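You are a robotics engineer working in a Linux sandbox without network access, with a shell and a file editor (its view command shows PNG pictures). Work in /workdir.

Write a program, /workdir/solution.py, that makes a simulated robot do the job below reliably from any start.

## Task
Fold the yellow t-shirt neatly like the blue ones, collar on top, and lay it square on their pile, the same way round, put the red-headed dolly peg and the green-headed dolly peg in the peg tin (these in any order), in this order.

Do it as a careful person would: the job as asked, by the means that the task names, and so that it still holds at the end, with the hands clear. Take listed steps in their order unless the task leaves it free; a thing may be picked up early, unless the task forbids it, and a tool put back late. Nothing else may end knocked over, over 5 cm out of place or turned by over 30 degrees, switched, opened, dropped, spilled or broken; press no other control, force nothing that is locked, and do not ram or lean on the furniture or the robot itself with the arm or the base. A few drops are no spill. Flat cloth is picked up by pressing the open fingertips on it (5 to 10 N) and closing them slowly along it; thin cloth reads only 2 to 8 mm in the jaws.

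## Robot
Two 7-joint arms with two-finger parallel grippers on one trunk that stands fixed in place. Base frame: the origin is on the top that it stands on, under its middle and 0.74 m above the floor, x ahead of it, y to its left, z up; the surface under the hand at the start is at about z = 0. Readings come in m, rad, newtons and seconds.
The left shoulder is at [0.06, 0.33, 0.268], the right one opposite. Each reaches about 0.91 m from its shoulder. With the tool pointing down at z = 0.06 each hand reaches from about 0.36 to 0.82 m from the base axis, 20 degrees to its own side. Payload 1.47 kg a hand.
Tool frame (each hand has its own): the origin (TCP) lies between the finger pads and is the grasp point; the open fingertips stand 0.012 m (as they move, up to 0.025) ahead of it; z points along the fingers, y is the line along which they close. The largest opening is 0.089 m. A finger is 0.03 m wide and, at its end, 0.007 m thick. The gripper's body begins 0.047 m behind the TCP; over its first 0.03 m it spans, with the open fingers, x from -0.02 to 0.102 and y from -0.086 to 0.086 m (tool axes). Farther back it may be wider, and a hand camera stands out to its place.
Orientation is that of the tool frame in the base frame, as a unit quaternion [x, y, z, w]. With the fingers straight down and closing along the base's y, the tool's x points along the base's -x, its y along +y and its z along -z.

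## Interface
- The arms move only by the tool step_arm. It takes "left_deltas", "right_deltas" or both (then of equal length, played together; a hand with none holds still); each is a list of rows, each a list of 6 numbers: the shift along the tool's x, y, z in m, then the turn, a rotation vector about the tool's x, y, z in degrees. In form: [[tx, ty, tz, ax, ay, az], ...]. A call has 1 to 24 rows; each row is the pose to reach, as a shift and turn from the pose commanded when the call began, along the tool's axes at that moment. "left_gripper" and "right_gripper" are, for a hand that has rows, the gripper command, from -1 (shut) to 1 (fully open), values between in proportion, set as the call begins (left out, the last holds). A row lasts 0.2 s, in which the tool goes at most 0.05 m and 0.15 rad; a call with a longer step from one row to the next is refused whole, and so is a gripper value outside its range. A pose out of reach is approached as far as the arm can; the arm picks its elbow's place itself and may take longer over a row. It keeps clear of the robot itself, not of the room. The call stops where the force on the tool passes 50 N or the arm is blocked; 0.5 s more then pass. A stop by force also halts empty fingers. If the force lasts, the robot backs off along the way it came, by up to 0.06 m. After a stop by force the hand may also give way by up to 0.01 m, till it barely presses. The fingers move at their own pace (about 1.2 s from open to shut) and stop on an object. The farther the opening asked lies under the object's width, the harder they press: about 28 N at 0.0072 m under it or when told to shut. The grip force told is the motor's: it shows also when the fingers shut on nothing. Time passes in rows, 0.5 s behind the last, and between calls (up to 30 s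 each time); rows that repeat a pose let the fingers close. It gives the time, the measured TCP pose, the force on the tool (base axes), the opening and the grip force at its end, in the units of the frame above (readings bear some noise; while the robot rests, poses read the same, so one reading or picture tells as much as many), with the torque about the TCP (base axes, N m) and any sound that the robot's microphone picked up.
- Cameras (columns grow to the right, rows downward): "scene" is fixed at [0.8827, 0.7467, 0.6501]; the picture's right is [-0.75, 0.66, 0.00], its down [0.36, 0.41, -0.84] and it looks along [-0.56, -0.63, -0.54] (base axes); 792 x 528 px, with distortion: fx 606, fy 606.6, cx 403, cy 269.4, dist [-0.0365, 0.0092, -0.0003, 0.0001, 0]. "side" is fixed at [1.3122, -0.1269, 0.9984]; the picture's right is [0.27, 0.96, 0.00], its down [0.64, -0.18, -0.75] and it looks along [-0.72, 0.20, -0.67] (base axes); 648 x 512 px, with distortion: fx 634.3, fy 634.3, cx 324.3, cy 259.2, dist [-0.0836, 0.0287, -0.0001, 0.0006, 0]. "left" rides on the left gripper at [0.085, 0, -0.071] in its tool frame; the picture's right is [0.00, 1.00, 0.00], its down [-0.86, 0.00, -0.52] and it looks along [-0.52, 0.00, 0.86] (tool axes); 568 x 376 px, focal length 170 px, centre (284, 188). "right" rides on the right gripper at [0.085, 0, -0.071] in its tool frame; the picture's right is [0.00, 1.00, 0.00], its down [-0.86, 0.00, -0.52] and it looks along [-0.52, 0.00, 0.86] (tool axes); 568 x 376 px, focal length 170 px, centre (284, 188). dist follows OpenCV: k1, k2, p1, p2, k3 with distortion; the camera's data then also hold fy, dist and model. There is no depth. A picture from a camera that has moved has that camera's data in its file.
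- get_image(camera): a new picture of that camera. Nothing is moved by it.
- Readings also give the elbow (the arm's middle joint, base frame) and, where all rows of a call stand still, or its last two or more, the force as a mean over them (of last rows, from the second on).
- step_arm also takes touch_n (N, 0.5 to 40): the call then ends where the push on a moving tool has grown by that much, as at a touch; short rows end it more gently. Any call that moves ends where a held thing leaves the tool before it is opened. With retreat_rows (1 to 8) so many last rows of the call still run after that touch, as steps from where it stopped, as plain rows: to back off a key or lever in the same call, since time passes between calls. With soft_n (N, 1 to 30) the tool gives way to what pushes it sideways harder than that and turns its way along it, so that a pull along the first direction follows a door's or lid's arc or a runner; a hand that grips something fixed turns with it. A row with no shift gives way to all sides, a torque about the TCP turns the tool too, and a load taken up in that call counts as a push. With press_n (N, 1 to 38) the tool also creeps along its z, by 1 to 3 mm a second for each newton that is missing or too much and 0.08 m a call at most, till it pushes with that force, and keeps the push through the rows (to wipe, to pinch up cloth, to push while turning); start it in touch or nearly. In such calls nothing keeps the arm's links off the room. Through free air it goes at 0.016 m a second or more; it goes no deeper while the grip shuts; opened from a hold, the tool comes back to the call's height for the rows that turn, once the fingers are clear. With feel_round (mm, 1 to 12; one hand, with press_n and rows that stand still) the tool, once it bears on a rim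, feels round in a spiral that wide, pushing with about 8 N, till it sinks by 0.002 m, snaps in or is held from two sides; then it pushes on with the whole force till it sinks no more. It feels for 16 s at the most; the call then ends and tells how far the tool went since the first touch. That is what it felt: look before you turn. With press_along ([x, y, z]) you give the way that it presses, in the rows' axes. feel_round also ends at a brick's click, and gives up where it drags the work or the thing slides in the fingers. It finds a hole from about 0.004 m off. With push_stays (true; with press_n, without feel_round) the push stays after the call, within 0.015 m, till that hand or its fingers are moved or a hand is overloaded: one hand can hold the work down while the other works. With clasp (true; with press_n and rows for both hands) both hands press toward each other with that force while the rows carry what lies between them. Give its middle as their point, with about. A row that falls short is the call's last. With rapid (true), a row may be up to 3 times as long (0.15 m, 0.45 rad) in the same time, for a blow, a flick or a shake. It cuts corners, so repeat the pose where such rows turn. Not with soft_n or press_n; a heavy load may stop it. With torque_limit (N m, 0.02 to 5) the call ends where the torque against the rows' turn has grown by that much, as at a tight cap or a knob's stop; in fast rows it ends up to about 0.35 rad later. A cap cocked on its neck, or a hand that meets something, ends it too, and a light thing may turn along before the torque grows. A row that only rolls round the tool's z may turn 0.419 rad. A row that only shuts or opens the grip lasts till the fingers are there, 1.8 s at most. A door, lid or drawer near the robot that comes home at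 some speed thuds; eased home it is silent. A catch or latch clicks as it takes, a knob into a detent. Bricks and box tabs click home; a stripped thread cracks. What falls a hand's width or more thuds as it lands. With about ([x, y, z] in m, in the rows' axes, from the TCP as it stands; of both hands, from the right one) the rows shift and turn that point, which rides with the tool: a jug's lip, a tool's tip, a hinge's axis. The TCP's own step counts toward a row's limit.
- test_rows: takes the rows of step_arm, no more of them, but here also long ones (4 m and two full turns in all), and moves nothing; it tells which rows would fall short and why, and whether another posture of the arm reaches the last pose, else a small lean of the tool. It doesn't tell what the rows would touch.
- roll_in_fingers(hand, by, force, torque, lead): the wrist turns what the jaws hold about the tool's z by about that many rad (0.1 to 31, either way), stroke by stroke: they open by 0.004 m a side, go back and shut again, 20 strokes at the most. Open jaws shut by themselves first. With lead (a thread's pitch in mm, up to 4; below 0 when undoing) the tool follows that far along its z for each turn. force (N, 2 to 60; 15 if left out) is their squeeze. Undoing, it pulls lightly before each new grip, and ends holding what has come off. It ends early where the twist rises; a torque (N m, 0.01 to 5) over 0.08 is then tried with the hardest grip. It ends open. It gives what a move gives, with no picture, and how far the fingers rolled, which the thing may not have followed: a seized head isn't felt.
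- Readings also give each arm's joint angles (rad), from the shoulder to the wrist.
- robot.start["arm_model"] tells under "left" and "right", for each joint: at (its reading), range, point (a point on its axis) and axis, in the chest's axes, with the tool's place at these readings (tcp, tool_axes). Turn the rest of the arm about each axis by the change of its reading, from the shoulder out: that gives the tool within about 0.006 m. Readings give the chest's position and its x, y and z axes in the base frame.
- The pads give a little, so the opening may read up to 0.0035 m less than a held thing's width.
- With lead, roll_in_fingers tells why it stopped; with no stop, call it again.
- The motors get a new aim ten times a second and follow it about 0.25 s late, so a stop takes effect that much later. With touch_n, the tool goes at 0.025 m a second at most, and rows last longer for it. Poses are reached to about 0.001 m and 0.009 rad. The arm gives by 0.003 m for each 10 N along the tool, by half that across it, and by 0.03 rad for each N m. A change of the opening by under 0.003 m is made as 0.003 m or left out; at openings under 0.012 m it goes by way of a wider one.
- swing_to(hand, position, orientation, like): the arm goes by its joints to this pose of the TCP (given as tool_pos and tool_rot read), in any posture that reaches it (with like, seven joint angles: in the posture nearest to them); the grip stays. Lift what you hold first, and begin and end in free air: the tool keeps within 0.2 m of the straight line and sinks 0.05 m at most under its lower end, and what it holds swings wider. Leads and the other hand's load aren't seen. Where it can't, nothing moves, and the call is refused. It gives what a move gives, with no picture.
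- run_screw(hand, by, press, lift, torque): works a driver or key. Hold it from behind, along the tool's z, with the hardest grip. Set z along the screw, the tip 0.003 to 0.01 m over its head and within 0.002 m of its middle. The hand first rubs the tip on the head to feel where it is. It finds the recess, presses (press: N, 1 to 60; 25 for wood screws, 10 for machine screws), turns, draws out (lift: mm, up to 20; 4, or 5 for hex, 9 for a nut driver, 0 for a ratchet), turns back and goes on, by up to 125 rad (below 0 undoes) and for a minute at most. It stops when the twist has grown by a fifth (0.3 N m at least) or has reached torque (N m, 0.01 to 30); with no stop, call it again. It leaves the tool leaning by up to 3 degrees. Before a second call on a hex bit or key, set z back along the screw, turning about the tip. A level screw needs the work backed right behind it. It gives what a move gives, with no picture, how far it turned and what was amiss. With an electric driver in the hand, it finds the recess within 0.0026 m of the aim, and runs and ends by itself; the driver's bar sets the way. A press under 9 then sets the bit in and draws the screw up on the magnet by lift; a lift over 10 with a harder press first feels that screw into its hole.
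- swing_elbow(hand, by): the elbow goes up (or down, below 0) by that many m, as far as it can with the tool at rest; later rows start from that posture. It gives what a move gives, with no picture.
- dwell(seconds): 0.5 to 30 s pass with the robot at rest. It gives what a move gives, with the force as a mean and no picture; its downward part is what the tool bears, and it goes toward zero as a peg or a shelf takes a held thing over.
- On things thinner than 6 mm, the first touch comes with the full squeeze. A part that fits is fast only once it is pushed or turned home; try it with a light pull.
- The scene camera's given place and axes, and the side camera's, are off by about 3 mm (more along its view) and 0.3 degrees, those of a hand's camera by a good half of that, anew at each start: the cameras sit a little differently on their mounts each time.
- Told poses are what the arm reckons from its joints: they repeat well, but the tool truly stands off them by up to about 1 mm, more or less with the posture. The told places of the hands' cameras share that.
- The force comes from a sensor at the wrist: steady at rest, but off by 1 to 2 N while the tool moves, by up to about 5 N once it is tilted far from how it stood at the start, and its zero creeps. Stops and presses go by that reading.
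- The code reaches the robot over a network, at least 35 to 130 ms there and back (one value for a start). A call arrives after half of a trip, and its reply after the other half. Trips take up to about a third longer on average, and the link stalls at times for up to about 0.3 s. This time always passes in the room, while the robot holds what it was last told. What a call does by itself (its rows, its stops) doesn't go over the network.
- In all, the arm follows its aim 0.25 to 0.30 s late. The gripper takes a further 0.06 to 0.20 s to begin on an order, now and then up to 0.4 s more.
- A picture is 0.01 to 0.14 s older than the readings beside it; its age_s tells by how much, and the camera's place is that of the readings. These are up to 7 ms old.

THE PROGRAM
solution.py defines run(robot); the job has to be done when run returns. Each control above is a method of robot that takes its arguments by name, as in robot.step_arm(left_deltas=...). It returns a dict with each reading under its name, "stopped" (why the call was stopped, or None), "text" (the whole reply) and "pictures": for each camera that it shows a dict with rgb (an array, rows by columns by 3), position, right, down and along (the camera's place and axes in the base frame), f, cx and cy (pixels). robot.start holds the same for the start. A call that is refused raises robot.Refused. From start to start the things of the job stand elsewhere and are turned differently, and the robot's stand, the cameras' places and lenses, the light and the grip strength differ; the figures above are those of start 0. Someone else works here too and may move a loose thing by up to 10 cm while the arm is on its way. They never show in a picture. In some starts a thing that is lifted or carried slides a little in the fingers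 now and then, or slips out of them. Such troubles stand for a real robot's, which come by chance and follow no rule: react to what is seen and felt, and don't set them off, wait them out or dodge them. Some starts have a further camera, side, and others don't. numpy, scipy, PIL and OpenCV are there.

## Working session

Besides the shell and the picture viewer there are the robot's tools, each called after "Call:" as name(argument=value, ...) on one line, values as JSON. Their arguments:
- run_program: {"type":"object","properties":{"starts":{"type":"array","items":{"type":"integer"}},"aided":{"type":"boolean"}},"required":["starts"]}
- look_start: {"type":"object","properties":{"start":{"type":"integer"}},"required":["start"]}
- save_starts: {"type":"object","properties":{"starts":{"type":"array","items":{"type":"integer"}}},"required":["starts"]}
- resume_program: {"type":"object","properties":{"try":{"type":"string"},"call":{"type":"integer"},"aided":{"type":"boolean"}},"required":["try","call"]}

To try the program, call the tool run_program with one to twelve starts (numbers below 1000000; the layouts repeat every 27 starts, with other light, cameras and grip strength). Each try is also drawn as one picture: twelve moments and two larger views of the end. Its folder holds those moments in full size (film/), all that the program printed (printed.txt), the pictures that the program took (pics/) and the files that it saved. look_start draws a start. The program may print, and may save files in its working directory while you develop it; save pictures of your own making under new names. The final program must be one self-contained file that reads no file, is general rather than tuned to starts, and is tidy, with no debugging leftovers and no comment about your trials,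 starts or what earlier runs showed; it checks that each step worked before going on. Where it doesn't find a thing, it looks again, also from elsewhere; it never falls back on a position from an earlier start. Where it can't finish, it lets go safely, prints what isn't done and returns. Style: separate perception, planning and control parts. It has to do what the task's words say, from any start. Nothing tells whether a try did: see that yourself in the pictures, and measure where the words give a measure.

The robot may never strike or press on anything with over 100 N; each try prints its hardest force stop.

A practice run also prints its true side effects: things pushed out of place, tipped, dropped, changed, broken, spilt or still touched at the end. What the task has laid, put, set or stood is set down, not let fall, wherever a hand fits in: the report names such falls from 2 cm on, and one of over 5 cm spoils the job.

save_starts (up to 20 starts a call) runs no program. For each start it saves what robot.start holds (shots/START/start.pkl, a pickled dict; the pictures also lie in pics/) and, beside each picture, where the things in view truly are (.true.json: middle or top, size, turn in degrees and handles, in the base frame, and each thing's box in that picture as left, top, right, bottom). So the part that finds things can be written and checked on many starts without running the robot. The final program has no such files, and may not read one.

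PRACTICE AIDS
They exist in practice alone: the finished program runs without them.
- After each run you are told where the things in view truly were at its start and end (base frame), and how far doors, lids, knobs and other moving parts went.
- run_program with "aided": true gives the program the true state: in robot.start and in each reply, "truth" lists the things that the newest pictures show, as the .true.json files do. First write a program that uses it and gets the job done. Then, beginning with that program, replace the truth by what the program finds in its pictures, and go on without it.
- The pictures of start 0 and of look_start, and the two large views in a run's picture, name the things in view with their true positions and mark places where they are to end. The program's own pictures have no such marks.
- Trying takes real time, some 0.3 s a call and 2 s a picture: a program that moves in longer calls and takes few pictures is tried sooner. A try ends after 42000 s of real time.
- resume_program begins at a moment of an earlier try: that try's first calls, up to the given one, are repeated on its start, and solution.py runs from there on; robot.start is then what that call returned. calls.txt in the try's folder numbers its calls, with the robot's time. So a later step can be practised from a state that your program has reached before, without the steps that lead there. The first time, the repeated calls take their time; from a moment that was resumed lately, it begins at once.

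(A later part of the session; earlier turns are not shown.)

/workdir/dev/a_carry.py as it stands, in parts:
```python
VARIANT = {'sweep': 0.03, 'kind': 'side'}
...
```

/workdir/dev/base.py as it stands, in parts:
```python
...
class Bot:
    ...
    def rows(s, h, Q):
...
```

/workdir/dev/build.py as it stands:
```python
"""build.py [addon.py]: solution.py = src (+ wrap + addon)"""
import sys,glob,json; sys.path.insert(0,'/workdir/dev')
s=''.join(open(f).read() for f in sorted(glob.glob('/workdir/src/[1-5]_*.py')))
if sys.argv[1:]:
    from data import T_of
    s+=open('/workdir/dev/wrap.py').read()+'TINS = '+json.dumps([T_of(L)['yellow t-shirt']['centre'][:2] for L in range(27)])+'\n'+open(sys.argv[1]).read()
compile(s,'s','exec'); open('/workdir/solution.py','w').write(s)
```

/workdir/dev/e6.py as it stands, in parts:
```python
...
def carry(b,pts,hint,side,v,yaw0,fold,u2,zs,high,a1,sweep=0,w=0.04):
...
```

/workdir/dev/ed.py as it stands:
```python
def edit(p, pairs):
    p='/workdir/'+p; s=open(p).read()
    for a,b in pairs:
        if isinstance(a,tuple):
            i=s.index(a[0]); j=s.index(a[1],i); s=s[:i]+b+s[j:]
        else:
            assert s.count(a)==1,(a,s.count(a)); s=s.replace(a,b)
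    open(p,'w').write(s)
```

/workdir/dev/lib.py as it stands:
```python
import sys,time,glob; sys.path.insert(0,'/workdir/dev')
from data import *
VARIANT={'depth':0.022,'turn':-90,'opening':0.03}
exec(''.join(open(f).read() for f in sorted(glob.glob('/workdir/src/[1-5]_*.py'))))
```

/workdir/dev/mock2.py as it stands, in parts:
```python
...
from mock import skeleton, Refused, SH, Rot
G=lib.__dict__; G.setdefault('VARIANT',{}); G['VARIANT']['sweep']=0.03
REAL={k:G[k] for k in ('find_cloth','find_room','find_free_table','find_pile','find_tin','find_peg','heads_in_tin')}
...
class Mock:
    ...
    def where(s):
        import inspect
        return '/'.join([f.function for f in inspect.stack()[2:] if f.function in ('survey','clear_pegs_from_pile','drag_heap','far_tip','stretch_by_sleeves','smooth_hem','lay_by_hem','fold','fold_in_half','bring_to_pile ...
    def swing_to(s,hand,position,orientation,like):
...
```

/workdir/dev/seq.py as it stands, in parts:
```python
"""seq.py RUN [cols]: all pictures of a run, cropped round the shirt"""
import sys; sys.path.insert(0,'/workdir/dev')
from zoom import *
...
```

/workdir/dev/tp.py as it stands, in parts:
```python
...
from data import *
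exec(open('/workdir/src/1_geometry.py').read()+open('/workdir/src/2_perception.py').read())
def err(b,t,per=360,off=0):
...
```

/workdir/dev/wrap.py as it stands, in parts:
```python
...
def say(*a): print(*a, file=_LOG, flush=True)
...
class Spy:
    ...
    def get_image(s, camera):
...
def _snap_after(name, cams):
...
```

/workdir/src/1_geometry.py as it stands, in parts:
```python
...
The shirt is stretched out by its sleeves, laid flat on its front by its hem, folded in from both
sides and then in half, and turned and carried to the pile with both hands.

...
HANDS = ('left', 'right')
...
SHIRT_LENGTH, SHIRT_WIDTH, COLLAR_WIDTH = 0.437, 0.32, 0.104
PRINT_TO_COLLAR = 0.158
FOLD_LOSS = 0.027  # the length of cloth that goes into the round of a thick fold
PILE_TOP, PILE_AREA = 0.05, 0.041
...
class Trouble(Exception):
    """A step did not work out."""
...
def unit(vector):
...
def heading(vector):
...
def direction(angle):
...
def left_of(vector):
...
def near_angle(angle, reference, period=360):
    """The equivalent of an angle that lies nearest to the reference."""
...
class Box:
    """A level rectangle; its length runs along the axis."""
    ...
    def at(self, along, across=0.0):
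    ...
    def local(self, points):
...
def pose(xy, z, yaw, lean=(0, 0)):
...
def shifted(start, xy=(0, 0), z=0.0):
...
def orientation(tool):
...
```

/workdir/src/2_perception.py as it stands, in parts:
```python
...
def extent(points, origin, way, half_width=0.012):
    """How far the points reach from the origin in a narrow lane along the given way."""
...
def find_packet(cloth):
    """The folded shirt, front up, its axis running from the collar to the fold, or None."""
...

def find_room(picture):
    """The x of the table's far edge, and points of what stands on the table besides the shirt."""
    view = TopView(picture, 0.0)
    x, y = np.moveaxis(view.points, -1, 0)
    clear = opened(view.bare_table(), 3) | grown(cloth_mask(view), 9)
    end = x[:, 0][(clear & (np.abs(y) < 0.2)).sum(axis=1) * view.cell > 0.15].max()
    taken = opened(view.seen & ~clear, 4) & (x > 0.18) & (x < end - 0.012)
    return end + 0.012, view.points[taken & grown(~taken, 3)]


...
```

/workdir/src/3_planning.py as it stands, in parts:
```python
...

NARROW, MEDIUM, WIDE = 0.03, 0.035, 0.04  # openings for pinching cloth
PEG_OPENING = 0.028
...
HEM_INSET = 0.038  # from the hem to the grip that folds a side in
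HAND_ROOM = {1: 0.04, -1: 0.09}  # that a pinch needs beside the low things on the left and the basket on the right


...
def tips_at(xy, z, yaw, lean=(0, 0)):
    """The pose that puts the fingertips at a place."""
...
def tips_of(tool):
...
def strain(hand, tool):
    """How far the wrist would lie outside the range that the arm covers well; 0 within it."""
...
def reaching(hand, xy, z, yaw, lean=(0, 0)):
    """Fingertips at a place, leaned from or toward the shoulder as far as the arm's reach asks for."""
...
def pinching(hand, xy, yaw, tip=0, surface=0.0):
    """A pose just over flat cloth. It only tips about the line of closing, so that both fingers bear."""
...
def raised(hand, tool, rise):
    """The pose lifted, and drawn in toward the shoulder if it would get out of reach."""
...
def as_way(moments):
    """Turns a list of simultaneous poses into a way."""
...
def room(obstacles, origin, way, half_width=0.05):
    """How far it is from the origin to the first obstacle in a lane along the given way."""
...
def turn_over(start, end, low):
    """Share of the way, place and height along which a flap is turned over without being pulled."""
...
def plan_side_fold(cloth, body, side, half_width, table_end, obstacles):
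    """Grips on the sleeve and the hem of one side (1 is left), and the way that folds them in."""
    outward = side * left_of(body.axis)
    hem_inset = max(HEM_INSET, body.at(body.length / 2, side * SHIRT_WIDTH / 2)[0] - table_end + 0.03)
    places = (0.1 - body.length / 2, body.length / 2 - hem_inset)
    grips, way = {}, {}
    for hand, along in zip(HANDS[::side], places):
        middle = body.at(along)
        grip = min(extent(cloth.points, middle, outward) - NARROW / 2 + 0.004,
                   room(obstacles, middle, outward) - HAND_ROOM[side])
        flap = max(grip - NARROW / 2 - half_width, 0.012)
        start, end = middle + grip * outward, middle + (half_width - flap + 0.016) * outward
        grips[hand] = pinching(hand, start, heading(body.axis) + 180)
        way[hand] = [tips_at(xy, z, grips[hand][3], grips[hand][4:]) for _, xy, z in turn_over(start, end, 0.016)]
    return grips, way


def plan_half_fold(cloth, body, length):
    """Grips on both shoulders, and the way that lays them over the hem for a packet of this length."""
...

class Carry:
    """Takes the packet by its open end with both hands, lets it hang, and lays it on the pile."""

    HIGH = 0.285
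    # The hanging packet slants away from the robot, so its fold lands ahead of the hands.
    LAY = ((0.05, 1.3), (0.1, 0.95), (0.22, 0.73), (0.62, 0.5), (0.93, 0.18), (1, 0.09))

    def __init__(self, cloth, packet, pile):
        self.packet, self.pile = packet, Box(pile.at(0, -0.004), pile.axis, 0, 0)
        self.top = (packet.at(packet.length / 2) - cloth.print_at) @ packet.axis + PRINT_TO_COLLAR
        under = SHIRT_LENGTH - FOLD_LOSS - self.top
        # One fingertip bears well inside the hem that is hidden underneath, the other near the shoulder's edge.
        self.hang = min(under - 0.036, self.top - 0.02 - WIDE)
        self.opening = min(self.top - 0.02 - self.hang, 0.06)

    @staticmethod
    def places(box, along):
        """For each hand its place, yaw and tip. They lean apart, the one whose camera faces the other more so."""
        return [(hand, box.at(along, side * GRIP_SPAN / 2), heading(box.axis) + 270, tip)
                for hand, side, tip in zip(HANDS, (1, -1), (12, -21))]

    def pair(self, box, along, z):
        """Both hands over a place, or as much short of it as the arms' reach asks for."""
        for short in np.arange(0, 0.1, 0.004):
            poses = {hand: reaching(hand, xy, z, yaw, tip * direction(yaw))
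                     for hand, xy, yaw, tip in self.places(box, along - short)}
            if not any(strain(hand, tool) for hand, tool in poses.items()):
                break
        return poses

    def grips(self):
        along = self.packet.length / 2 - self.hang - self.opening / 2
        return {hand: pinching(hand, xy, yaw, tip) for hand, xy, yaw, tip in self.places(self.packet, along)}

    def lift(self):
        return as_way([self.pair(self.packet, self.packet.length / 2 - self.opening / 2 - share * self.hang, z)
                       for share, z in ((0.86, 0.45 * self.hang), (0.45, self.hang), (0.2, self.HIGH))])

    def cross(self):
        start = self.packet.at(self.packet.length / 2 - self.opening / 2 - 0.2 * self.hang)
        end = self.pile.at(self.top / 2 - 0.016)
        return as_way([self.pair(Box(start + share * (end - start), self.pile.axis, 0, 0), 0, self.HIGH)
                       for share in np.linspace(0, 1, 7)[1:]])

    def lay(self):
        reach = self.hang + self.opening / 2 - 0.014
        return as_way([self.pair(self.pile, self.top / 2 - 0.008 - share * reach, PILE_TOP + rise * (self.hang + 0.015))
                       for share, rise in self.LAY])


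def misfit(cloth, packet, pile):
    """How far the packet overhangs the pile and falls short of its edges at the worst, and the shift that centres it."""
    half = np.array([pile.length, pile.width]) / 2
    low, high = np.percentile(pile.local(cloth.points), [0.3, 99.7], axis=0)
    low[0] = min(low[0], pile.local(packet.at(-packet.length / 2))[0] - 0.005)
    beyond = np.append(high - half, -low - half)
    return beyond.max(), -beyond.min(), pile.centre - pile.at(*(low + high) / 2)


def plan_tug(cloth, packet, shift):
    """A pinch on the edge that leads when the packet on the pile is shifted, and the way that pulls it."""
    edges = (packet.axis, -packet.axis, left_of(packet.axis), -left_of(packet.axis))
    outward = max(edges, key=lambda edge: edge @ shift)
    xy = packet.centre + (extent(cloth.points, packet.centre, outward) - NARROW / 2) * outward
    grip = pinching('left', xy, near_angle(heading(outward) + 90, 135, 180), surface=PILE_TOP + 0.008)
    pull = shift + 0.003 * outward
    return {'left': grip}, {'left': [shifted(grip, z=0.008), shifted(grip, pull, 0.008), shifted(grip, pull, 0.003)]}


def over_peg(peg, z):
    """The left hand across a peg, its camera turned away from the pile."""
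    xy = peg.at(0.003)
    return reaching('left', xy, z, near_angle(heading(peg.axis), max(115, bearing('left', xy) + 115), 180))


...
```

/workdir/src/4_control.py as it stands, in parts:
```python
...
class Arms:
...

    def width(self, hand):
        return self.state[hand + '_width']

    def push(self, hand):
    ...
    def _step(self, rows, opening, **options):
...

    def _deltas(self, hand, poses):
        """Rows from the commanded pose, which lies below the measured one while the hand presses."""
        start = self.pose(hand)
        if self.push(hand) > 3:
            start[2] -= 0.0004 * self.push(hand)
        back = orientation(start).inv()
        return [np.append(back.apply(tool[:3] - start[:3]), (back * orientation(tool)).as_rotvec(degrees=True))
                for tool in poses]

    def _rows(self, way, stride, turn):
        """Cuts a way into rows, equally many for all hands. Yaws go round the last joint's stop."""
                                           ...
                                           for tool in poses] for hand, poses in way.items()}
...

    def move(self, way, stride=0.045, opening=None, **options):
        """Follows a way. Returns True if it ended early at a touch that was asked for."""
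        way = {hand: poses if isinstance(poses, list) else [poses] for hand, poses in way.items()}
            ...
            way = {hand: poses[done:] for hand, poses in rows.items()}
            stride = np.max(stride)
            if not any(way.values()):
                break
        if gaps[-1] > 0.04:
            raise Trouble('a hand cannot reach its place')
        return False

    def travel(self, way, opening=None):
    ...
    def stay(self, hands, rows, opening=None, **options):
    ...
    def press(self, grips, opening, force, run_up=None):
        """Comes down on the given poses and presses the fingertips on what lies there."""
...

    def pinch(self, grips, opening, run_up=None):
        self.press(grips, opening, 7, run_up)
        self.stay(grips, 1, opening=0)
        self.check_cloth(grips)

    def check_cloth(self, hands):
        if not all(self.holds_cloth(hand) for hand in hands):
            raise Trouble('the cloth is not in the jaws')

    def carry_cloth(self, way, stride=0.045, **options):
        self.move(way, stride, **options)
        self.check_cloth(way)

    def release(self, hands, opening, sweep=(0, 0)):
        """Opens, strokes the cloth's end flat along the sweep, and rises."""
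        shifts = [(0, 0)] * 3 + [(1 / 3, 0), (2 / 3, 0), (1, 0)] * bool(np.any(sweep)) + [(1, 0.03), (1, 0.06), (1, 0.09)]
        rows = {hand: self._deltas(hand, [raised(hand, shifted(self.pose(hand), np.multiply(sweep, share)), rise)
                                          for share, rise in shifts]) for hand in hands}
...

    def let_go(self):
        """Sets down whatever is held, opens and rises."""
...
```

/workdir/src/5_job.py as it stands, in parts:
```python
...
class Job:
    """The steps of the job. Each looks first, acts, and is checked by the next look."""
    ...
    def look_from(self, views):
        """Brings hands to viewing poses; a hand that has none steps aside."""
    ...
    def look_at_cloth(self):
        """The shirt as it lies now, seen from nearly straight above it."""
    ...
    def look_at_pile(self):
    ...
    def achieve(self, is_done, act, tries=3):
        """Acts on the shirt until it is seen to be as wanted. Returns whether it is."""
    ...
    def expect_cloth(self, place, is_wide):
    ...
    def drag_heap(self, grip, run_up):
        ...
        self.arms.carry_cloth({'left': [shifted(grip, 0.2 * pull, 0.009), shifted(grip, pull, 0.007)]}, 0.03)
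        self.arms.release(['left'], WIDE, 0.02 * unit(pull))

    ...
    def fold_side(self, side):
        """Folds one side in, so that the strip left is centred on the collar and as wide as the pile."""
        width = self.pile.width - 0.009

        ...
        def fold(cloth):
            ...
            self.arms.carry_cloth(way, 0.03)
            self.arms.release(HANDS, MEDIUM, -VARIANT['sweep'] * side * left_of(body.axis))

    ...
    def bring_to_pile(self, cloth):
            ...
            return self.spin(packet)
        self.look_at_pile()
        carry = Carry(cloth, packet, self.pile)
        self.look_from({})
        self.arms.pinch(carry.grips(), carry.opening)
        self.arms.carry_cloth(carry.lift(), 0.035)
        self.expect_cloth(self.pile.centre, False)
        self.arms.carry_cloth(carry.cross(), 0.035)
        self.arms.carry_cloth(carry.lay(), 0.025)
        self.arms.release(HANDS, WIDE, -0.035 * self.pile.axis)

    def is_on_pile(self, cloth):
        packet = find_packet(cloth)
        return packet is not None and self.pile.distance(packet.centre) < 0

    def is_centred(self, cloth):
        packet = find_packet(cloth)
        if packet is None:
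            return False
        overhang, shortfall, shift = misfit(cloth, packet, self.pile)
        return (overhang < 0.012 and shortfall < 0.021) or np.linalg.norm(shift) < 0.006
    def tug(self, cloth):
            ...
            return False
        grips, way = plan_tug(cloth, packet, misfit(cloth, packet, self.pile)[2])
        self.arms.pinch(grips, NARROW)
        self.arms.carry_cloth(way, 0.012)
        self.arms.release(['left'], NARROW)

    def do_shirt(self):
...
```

View /workdir/tmp/a.png

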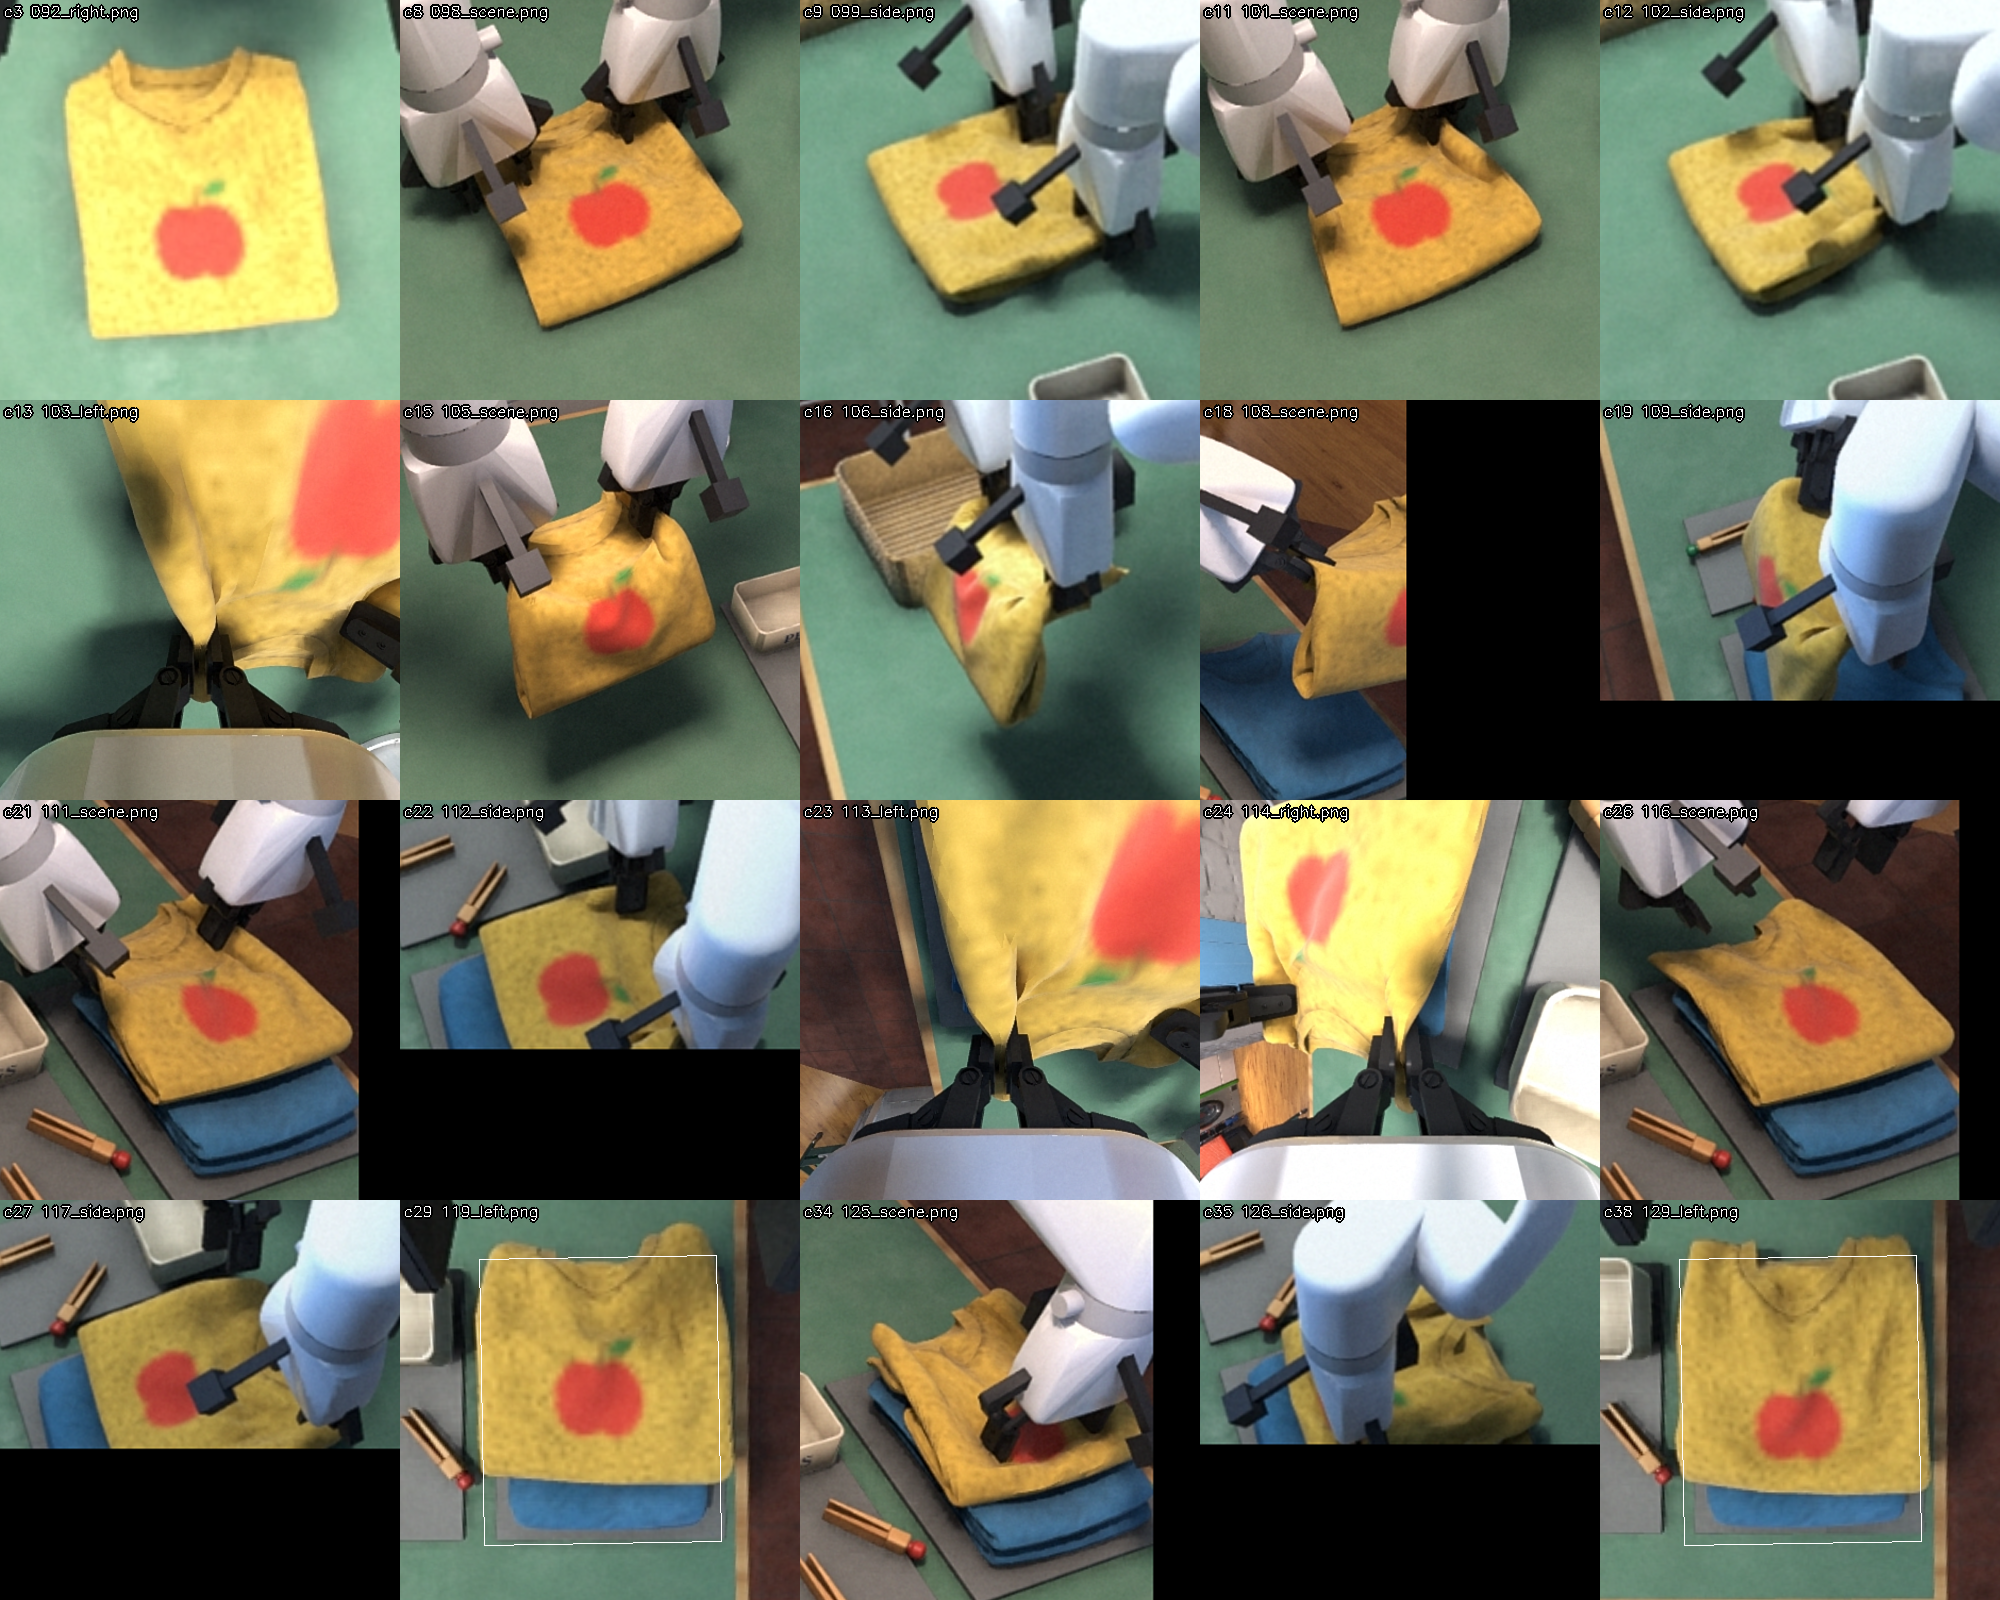

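```bash
cd /workdir
cp -r src src_017 && python3 - <<'E'
import sys; sys.path.insert(0,'/workdir/dev')
from ed import edit
edit('src/1_geometry.py',[("""sides and then in half, and turned and carried to the pile with both hands.""","""sides and then in half, turned round on the table, and carried to the pile with both hands.""")])
edit('src/3_planning.py',[
("NARROW, MEDIUM, WIDE = 0.03, 0.035, 0.04  # openings for pinching cloth","NARROW, MEDIUM, WIDE = 0.03, 0.035, 0.045  # openings for pinching cloth"),
("""HAND_ROOM = {1: 0.04, -1: 0.09}  # that a pinch needs beside the low things on the left and the basket on the right
""","""# The room that a pinch needs beside the low things on the left (1) and the basket on the right (-1):
HAND_ROOM = {1: 0.04, -1: 0.09}  # with the jaws opening toward them
FLAT_ROOM = {1: 0.018, -1: 0.048}  # with the hand's flat side toward them
"""),
(("        grip = min(extent(cloth.points, middle, outward) - NARROW / 2 + 0.004,","    return grips, way\n\n\ndef plan_half_fold"),
"""        grip, space = extent(cloth.points, middle, outward) - NARROW / 2 + 0.004, room(obstacles, middle, outward)
        if grip < space - HAND_ROOM[side] + 0.008:
            grip, yaw, tip, slack = min(grip, space - HAND_ROOM[side]), heading(body.axis) + 180, 0, 0.016
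        else:
            grip, yaw, tip, slack = min(grip - 0.004, space - FLAT_ROOM[side]), heading(outward), 8, 0.024
        flap = max(grip - NARROW / 2 - half_width, 0.012)
        start, end = middle + grip * outward, middle + (half_width - flap + slack) * outward
        grips[hand] = pinching(hand, start, yaw, tip)
        way[hand] = [tips_at(xy, z, yaw, grips[hand][4:]) for _, xy, z in turn_over(start, end, 0.016)]
"""),
(("class Carry:","def misfit("),'''class Carry:
    """Takes the packet by both sides, just inside the hem that is hidden underneath, and lays it down elsewhere.

    The pinched ridges stiffen the packet, so that its fold hangs as far ahead of the hands as below them.
    """

    HIGH, DROOP = 0.2, 0.09
    SQUEEZE = 0.011  # each hand moves in by this as it shuts, so that the cloth between them is not strained

    def __init__(self, cloth, packet):
        self.packet = packet
        self.top = top_length(cloth, packet)
        self.hang = SHIRT_LENGTH - FOLD_LOSS - self.top - 0.024  # from the fold to the grips
        middle = packet.at(packet.length / 2 - self.hang)
        left, right = (extent(cloth.points, middle, side * left_of(packet.axis), 0.015) for side in (1, -1))
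        self.middle = middle + (left - right) / 2 * left_of(packet.axis)
        self.span = left + right - WIDE + 0.012 - 2 * self.SQUEEZE

    def pair(self, middle, axis, z, wider=0.0):
        """Both hands, leaning apart, beside a place, or as much short of it as the arms' reach asks for."""
        for short in np.arange(0, 0.1, 0.003):
            poses = {hand: reaching(hand, middle - short * axis + (self.span / 2 + wider) * outward, z,
                                    heading(axis) + 180, -8 * outward)
                     for hand, outward in zip(HANDS, (left_of(axis), -left_of(axis)))}
            if not any(strain(hand, tool) for hand, tool in poses.items()):
                break
        return poses

    def grips(self):
        return self.pair(self.middle, self.packet.axis, 0.01, self.SQUEEZE)

    def squeeze(self):
        return {hand: -side * self.SQUEEZE * left_of(self.packet.axis) for hand, side in zip(HANDS, (1, -1))}

    def lift(self):
        return as_way([self.pair(self.middle + ahead * self.packet.axis, self.packet.axis, z)
                       for ahead, z in ((0.03, self.DROOP), (0.07, self.HIGH))])

    def cross(self, start, goal):
        """From a place in the air to where the fold hangs just beyond its place on the goal."""
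        end = goal.at(self.top / 2 - self.DROOP + 0.015)
        return as_way([self.pair(start + share * (end - start), goal.axis, self.HIGH) for share in np.linspace(0, 1, 7)[1:]])

    def lay(self, goal, surface):
        """Sets the fold down and draws the packet out flat, until it lies centred on the goal."""
        profile = ((self.DROOP - 0.015, self.DROOP + 0.005), (self.hang - 0.03, 0.055), (self.hang - 0.008, 0.025),
                   (self.hang - 0.003, 0.012))
        return as_way([self.pair(goal.at(self.top / 2 - back), goal.axis, surface + rise) for back, rise in profile])


'''),
(("def misfit(","def over_peg("),'''def misfit(cloth, packet, pile):
    """How far the packet overhangs the pile and falls short of its edges at the worst, and the shift that centres it."""
    half = np.array([pile.length, pile.width]) / 2
    low, high = np.percentile(pile.local(cloth.points), [0.3, 99.7], axis=0)
    low[0] = min(low[0], pile.local(packet.at(packet.length / 2 - top_length(cloth, packet)))[0])
    beyond = np.append(high - half, -low - half)
    return beyond.max(), -beyond.min(), pile.centre - pile.at(*(low + high) / 2)


def plan_tug(cloth, packet, shift):
    """A pinch round the closed edge that leads when the packet on the pile is shifted, and the way that pulls it."""
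    outward = max((packet.axis, left_of(packet.axis), -left_of(packet.axis)), key=lambda edge: edge @ shift)
    if outward @ shift < 0.6 * np.linalg.norm(shift):
        return None
    xy = packet.centre + (extent(cloth.points, packet.centre, outward) - WIDE / 2 + 0.004) * outward
    grip = pinching('left', xy, near_angle(heading(outward) + 90, 135, 180), surface=PILE_TOP + 0.004)
    pull = shift - 0.004 * outward
    return {'left': grip}, {'left': [shifted(grip, z=0.016), shifted(grip, pull, 0.016), shifted(grip, pull, 0.004)]}


'''),
])
edit('src/2_perception.py',[("def find_room(picture):",'''def top_length(cloth, packet):
    """From the packet's fold to the points of its collar, which are too thin to be measured themselves."""
    return (packet.at(packet.length / 2) - cloth.print_at) @ packet.axis + PRINT_TO_COLLAR


def find_room(picture):''')])
edit('src/4_control.py',[
('''    def move(self, way, stride=0.045, opening=None, **options):
        """Follows a way. Returns True if it ended early at a touch that was asked for."""''',
'''    def move(self, way, stride=0.045, opening=None, tolerance=0.04, **options):
        """Follows a way. Returns True if it ended early at a touch that was asked for."""'''),
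("""            stride = np.max(stride)
            if not any(way.values()):
                break
        if gaps[-1] > 0.04:
            raise Trouble('a hand cannot reach its place')
        return False
""","""            stride = np.max(stride)
            if gaps[min(done, len(gaps)) - 1] > tolerance + stride * len(way) * any(way.values()):
                raise Trouble('a hand cannot reach its place')
            if not any(way.values()):
                return False
"""),
(("    def pinch(self, grips","    def check_cloth"),'''    def pinch(self, grips, opening, run_up=None):
        self.press(grips, opening, 7, run_up)
        self.stay(grips, 1, opening=0)
        self.check_cloth(grips)

    def pinch_edges(self, grips, squeeze):
        """Pinches thick edges, each hand moving by its squeeze as it shuts."""
        self.press(grips, WIDE, 6)
        shares = (0.35, 0.7, 1, 1, 1, 1, 1)
        self._play({hand: [shifted(self._commanded(hand), share * squeeze[hand]) for share in shares] for hand in grips}, 0)
        self.check_cloth(grips)

'''),
(("    def _deltas(self","    def _rows("),'''    def _commanded(self, hand):
        """The commanded pose, which lies below the measured one while the hand presses."""
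        return shifted(self.pose(hand), z=-0.0004 * self.push(hand) if self.push(hand) > 3 else 0.0)

    def _deltas(self, hand, poses):
        start = self._commanded(hand)
        back = orientation(start).inv()
        return [np.append(back.apply(tool[:3] - start[:3]), (back * orientation(tool)).as_rotvec(degrees=True))
                for tool in poses]

    def _play(self, rows, opening, **options):
        """One call with a row for each pose."""
        stopped = self._step({hand: self._deltas(hand, poses) for hand, poses in rows.items()}, opening, **options)
        if stopped:
            raise Trouble(stopped)

'''),
(("        rows = {hand: self._deltas(hand, [raised(hand, shifted(self.pose","    def let_go"),'''        self._play({hand: [raised(hand, shifted(self.pose(hand), np.multiply(sweep, share)), rise) for share, rise in shifts]
                    for hand in hands}, opening)

'''),
])
edit('src/5_job.py',[
("-VARIANT['sweep'] * side","-0.03 * side"),
("width = self.pile.width - 0.009","width = self.pile.width - 0.012"),
("self.arms.release(['left'], WIDE, 0.02 * unit(pull))","self.arms.release(['left'], WIDE, 0.02 * unit(pull))"),
(("        self.look_at_pile()\n        carry = Carry","    def is_on_pile"),'''        self.look_at_pile()
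        self.look_from({})
        return self.carry_to_pile(Carry(cloth, packet))

    def carry_to_pile(self, carry):
        arms = self.arms
        arms.pinch_edges(carry.grips(), carry.squeeze())
        arms.carry_cloth(carry.lift(), 0.035)
        try:
            arms.carry_cloth(carry.cross(arms.between_hands(), self.pile), 0.04)
        except Trouble:
            arms.move(carry.cross(arms.between_hands(), carry.packet))
            arms.move(carry.lay(carry.packet, 0.0), 0.025)
            raise
        self.expect_cloth(self.pile.centre, False)
        arms.carry_cloth(carry.lay(self.pile, PILE_TOP), 0.025)
        arms.release(HANDS, WIDE)

'''),
("""        grips, way = plan_tug(cloth, packet, misfit(cloth, packet, self.pile)[2])
        self.arms.pinch(grips, NARROW)
        self.arms.carry_cloth(way, 0.012)
        self.arms.release(['left'], NARROW)
""","""        plan = plan_tug(cloth, packet, misfit(cloth, packet, self.pile)[2])
        if plan is None:
            return False
        grips, way = plan
        self.arms.pinch(grips, WIDE)
        self.arms.carry_cloth(way, 0.012)
        self.arms.release(['left'], WIDE)
"""),
])
edit('src/4_control.py',[("    def width(self, hand):",'''    def between_hands(self):
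        return np.mean([tips_of(self.pose(hand))[:2] for hand in HANDS], axis=0)

    def width(self, hand):''')])
E
sed -n '/def move/,/def travel/p' src/4_control.py
```

```text
    def move(self, way, stride=0.045, opening=None, tolerance=0.04, **options):
        """Follows a way. Returns True if it ended early at a touch that was asked for."""
        way = {hand: poses if isinstance(poses, list) else [poses] for hand, poses in way.items()}
        turn = 0.4 if options.get('rapid') else 0.14
        while True:
            rows = self._rows(way, stride, turn)
            stopped = self._step({hand: self._deltas(hand, poses[:24]) for hand, poses in rows.items()},
                                 opening, **options)
            if stopped and 'touch_n' in options:
                return True
            if stopped:
                raise Trouble(stopped)
            # A call also ends at a row that falls short: go on with the rows after it.
            gaps = sum(np.linalg.norm((np.array(poses[:24]) - self.pose(hand)) * [1, 1, 1, 2e-3, 2e-3, 2e-3], axis=1)
                       for hand, poses in rows.items())
            done = len(gaps) if gaps[-1] < 0.012 * len(way) else gaps.argmin() + 2
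            way = {hand: poses[done:] for hand, poses in rows.items()}
            stride = np.max(stride)
            if gaps[min(done, len(gaps)) - 1] > tolerance + stride * len(way) * any(way.values()):
                raise Trouble('a hand cannot reach its place')
            if not any(way.values()):
                return False

    def travel(self, way, opening=None):
```

```bash
cd /workdir && python3 - <<'E'
import sys; sys.path.insert(0,'/workdir/dev')
from ed import edit
edit('src/4_control.py',[
(("    def move(self, way","    def travel("),'''    def move(self, way, stride=0.045, opening=None, leeway=0.15, **options):
        """Follows a way, straying by the leeway at most. Returns True if it ended early at a touch that was asked for."""
        way = {hand: poses if isinstance(poses, list) else [poses] for hand, poses in way.items()}
        turn = 0.4 if options.get('rapid') else 0.14
        while any(way.values()):
            rows = self._rows(way, stride, turn)
            stopped = self._step({hand: self._deltas(hand, poses[:24]) for hand, poses in rows.items()},
                                 opening, **options)
            if stopped and 'touch_n' in options:
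                return True
            if stopped:
                raise Trouble(stopped)
            # A call also ends at a row that falls short: go on with the rows after it.
            gaps = sum(np.linalg.norm((np.array(poses[:24]) - self.pose(hand)) * [1, 1, 1, 2e-3, 2e-3, 2e-3], axis=1)
                       for hand, poses in rows.items())
            done = len(gaps) if gaps[-1] < 0.012 * len(way) else gaps.argmin() + 2
            way, stride = {hand: poses[done:] for hand, poses in rows.items()}, np.max(stride)
            if gaps.min() > leeway or (gaps[-1] > 0.04 and not any(way.values())):
                raise Trouble('a hand cannot reach its place')
        return False

'''),
("        self.move(way, stride, **options)\n        self.check_cloth(way)","        self.move(way, stride, leeway=0.025, **options)\n        self.check_cloth(way)"),
])
edit('dev/mock2.py',[("G=lib.__dict__; G.setdefault('VARIANT',{}); G['VARIANT']['sweep']=0.03","G=lib.__dict__"),("'bring_to_pile','spin'","'carry_to_pile','spin'")])
E
python3 dev/mock2.py q 2>&1 | cut -c1-170
```

```text
  hem [0.545 0.02 ] lane -0.025
Done: the yellow shirt lies folded on the pile, and both pegs are in the tin.
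L 0 t 147.5 calls 75 shots 23
  hem [ 0.545 -0.08 ] lane -0.100
Done: the yellow shirt lies folded on the pile, and both pegs are in the tin.
L 1 t 147.1 calls 75 shots 23
  hem [ 0.53 -0.02] lane -0.017
Done: the yellow shirt lies folded on the pile, and both pegs are in the tin.
L 2 t 145.3 calls 75 shots 23
  moved aside red [0.348 0.25 ]
  drag
  hem [ 0.545 -0.05 ] lane -0.100
Done: the yellow shirt lies folded on the pile, and both pegs are in the tin.
L 3 t 174.3 calls 91 shots 25
  hem [ 0.53 -0.07] lane -0.100
Done: the yellow shirt lies folded on the pile, and both pegs are in the tin.
L 4 t 148.1 calls 75 shots 23
  hem [ 0.53 -0.04] lane -0.045
Done: the yellow shirt lies folded on the pile, and both pegs are in the tin.
L 5 t 147.1 calls 75 shots 23
  hem [ 0.53 -0.04] lane -0.047
Done: the yellow shirt lies folded on the pile, and both pegs are in the tin.
L 6 t 148.5 calls 75 shots 23
  drag
  hem [ 0.545 -0.07 ] lane -0.100
Done: the yellow shirt lies folded on the pile, and both pegs are in the tin.
L 7 t 157.9 calls 82 shots 24
  hem [ 0.545 -0.07 ] lane -0.100
Done: the yellow shirt lies folded on the pile, and both pegs are in the tin.
L 8 t 148.3 calls 75 shots 23
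  hem [ 0.53 -0.05] lane -0.077
Done: the yellow shirt lies folded on the pile, and both pegs are in the tin.
L 9 t 145.7 calls 75 shots 23
  hem [0.545 0.01 ] lane 0.005
Done: the yellow shirt lies folded on the pile, and both pegs are in the tin.
L 10 t 145.3 calls 75 shots 23
  drag
  hem [0.53 0.04] lane 0.021
Done: the yellow shirt lies folded on the pile, and both pegs are in the tin.
L 11 t 157.1 calls 82 shots 24
  hem [ 0.545 -0.05 ] lane -0.100
Done: the yellow shirt lies folded on the pile, and both pegs are in the tin.
L 12 t 144.1 calls 75 shots 23
  hem [ 0.545 -0.06 ] lane -0.100
Done: the yellow shirt lies folded on the pile, and both pegs are in the tin.
L 13 t 145.3 calls 75 shots 23
  hem [ 0.545 -0.07 ] lane -0.100
Done: the yellow shirt lies folded on the pile, and both pegs are in the tin.
L 14 t 146.9 calls 75 shots 23
  hem [ 0.545 -0.01 ] lane -0.099
Done: the yellow shirt lies folded on the pile, and both pegs are in the tin.
L 15 t 143.9 calls 75 shots 23
  hem [0.53 0.04] lane 0.047
Done: the yellow shirt lies folded on the pile, and both pegs are in the tin.
L 16 t 147.3 calls 75 shots 23
  hem [ 0.545 -0.11 ] lane -0.100
Done: the yellow shirt lies folded on the pile, and both pegs are in the tin.
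L 17 t 147.4 calls 75 shots 23
  drag
  hem [ 0.53 -0.05] lane -0.049
Done: the yellow shirt lies folded on the pile, and both pegs are in the tin.
L 18 t 158.1 calls 82 shots 24
  hem [ 0.545 -0.05 ] lane -0.100
Done: the yellow shirt lies folded on the pile, and both pegs are in the tin.
L 19 t 146.9 calls 75 shots 23
  hem [ 0.545 -0.01 ] lane -0.086
Done: the yellow shirt lies folded on the pile, and both pegs are in the tin.
L 20 t 147.1 calls 75 shots 23
  hem [ 0.545 -0.09 ] lane -0.100
Done: the yellow shirt lies folded on the pile, and both pegs are in the tin.
L 21 t 148.3 calls 75 shots 23
  hem [ 0.56 -0.03] lane -0.081
Done: the yellow shirt lies folded on the pile, and both pegs are in the tin.
L 22 t 146.1 calls 75 shots 23
  moved aside red [0.348 0.242]
  hem [ 0.545 -0.06 ] lane -0.100
Done: the yellow shirt lies folded on the pile, and both pegs are in the tin.
L 23 t 163.3 calls 84 shots 24
  drag
  hem [ 0.52 -0.01] lane -0.013
Done: the yellow shirt lies folded on the pile, and both pegs are in the tin.
L 24 t 160.5 calls 82 shots 24
  hem [ 0.56 -0.04] lane -0.085
Done: the yellow shirt lies folded on the pile, and both pegs are in the tin.
L 25 t 146.9 calls 75 shots 23
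  hem [ 0.545 -0.04 ] lane -0.053
Done: the yellow shirt lies folded on the pile, and both pegs are in the tin.
L 26 t 146.9 calls 75 shots 23
```

```bash
cd /workdir && cp dev/a_carry.py dev/a_carry0.py && cat > dev/a_carry.py <<'E'
def snap(r, *cams):
    for c in cams: r.get_image(camera=c)
_snap_after('carry_cloth', ('scene', 'side'))
_snap_after('pinch', ('scene', 'side'))
def run(robot):
    r = Spy(robot); job = Job(r); arms = job.arms
    pile = Box(np.array([0.519, 0.514]), direction(3), 0.224, 0.186); job.cloth_place = np.array([0.42, 0.02]); job.table_end = 0.7
    job.pile = Box(pile.at(-0.022, 0.018), pile.axis, 0.224, 0.186)
    cloth = job.look_at_cloth(); packet = find_packet(cloth)
    job.look_from({})
    job.carry_to_pile(Carry(cloth, packet)); job.cloth = None
    job.pile = pile
    old = job.is_centred
    def is_centred(cloth):
        say('misfit', misfit(cloth, find_packet(cloth), pile)); return old(cloth)
    say(job.achieve(is_centred, job.tug, 2))
E
python3 dev/build.py dev/a_carry.py
```

```text
(no output)
```

Call:
resume_program(try="017_start54", call=68, aided=true)

```text
start 54: the program ran to its end; ended at 168 s after 25 calls; force stops 0; side effects: none; picture: runs/019_start54/film.png
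truly, at the start (base frame, m): yellow t-shirt middle [0.316, -0.126, 0.032], its own corners (two of the hem, then the upper outer ends) [[0.299, -0.048, 0.001], [0.318, -0.119, 0.001], [0.225, -0.19, 0.001], [0.384, -0.06, 0.001]], the middle of its top edge [0.306, -0.213, 0.005], 21% lying open; red-headed dolly peg middle [0.562, 0.356, 0.016], turned 39.0 degrees; peg tin top [0.442, 0.305, 0.012], turned 90.0 degrees; green-headed dolly peg middle [0.612, 0.286, 0.016], turned 4.0 degrees; peg tin middle [0.442, 0.305, 0.031], turned 90.0 degrees; peg board middle [0.52, 0.305, 0.004], turned 90.0 degrees; folded blue t-shirt middle [0.519, 0.51, 0.039], turned 91.0 degrees
truly, at the end (base frame, m): yellow t-shirt middle [0.533, 0.524, 0.067], its own corners (two of the hem, then the upper outer ends) [[0.461, 0.503, 0.06], [0.461, 0.552, 0.061], [0.522, 0.548, 0.06], [0.535, 0.48, 0.086]], the middle of its top edge [0.426, 0.532, 0.051], 25% lying open; red-headed dolly peg middle [0.562, 0.356, 0.016], turned 39.0 degrees; peg tin top [0.442, 0.305, 0.012], turned 90.0 degrees; green-headed dolly peg middle [0.612, 0.286, 0.016], turned 4.0 degrees; folded blue t-shirt middle [0.519, 0.51, 0.039], turned 91.0 degrees; folded blue t-shirt middle [0.52, 0.519, 0.018], turned 89.0 degrees; linen board middle [0.52, 0.515, 0.004], turned 90.0 degrees; ironing basket middle [0.478, -0.379, 0.04], turned -171.0 degrees; peg tin middle [0.442, 0.305, 0.031], turned 90.0 degrees; peg board middle [0.52, 0.305, 0.004], turned 90.0 degrees
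```

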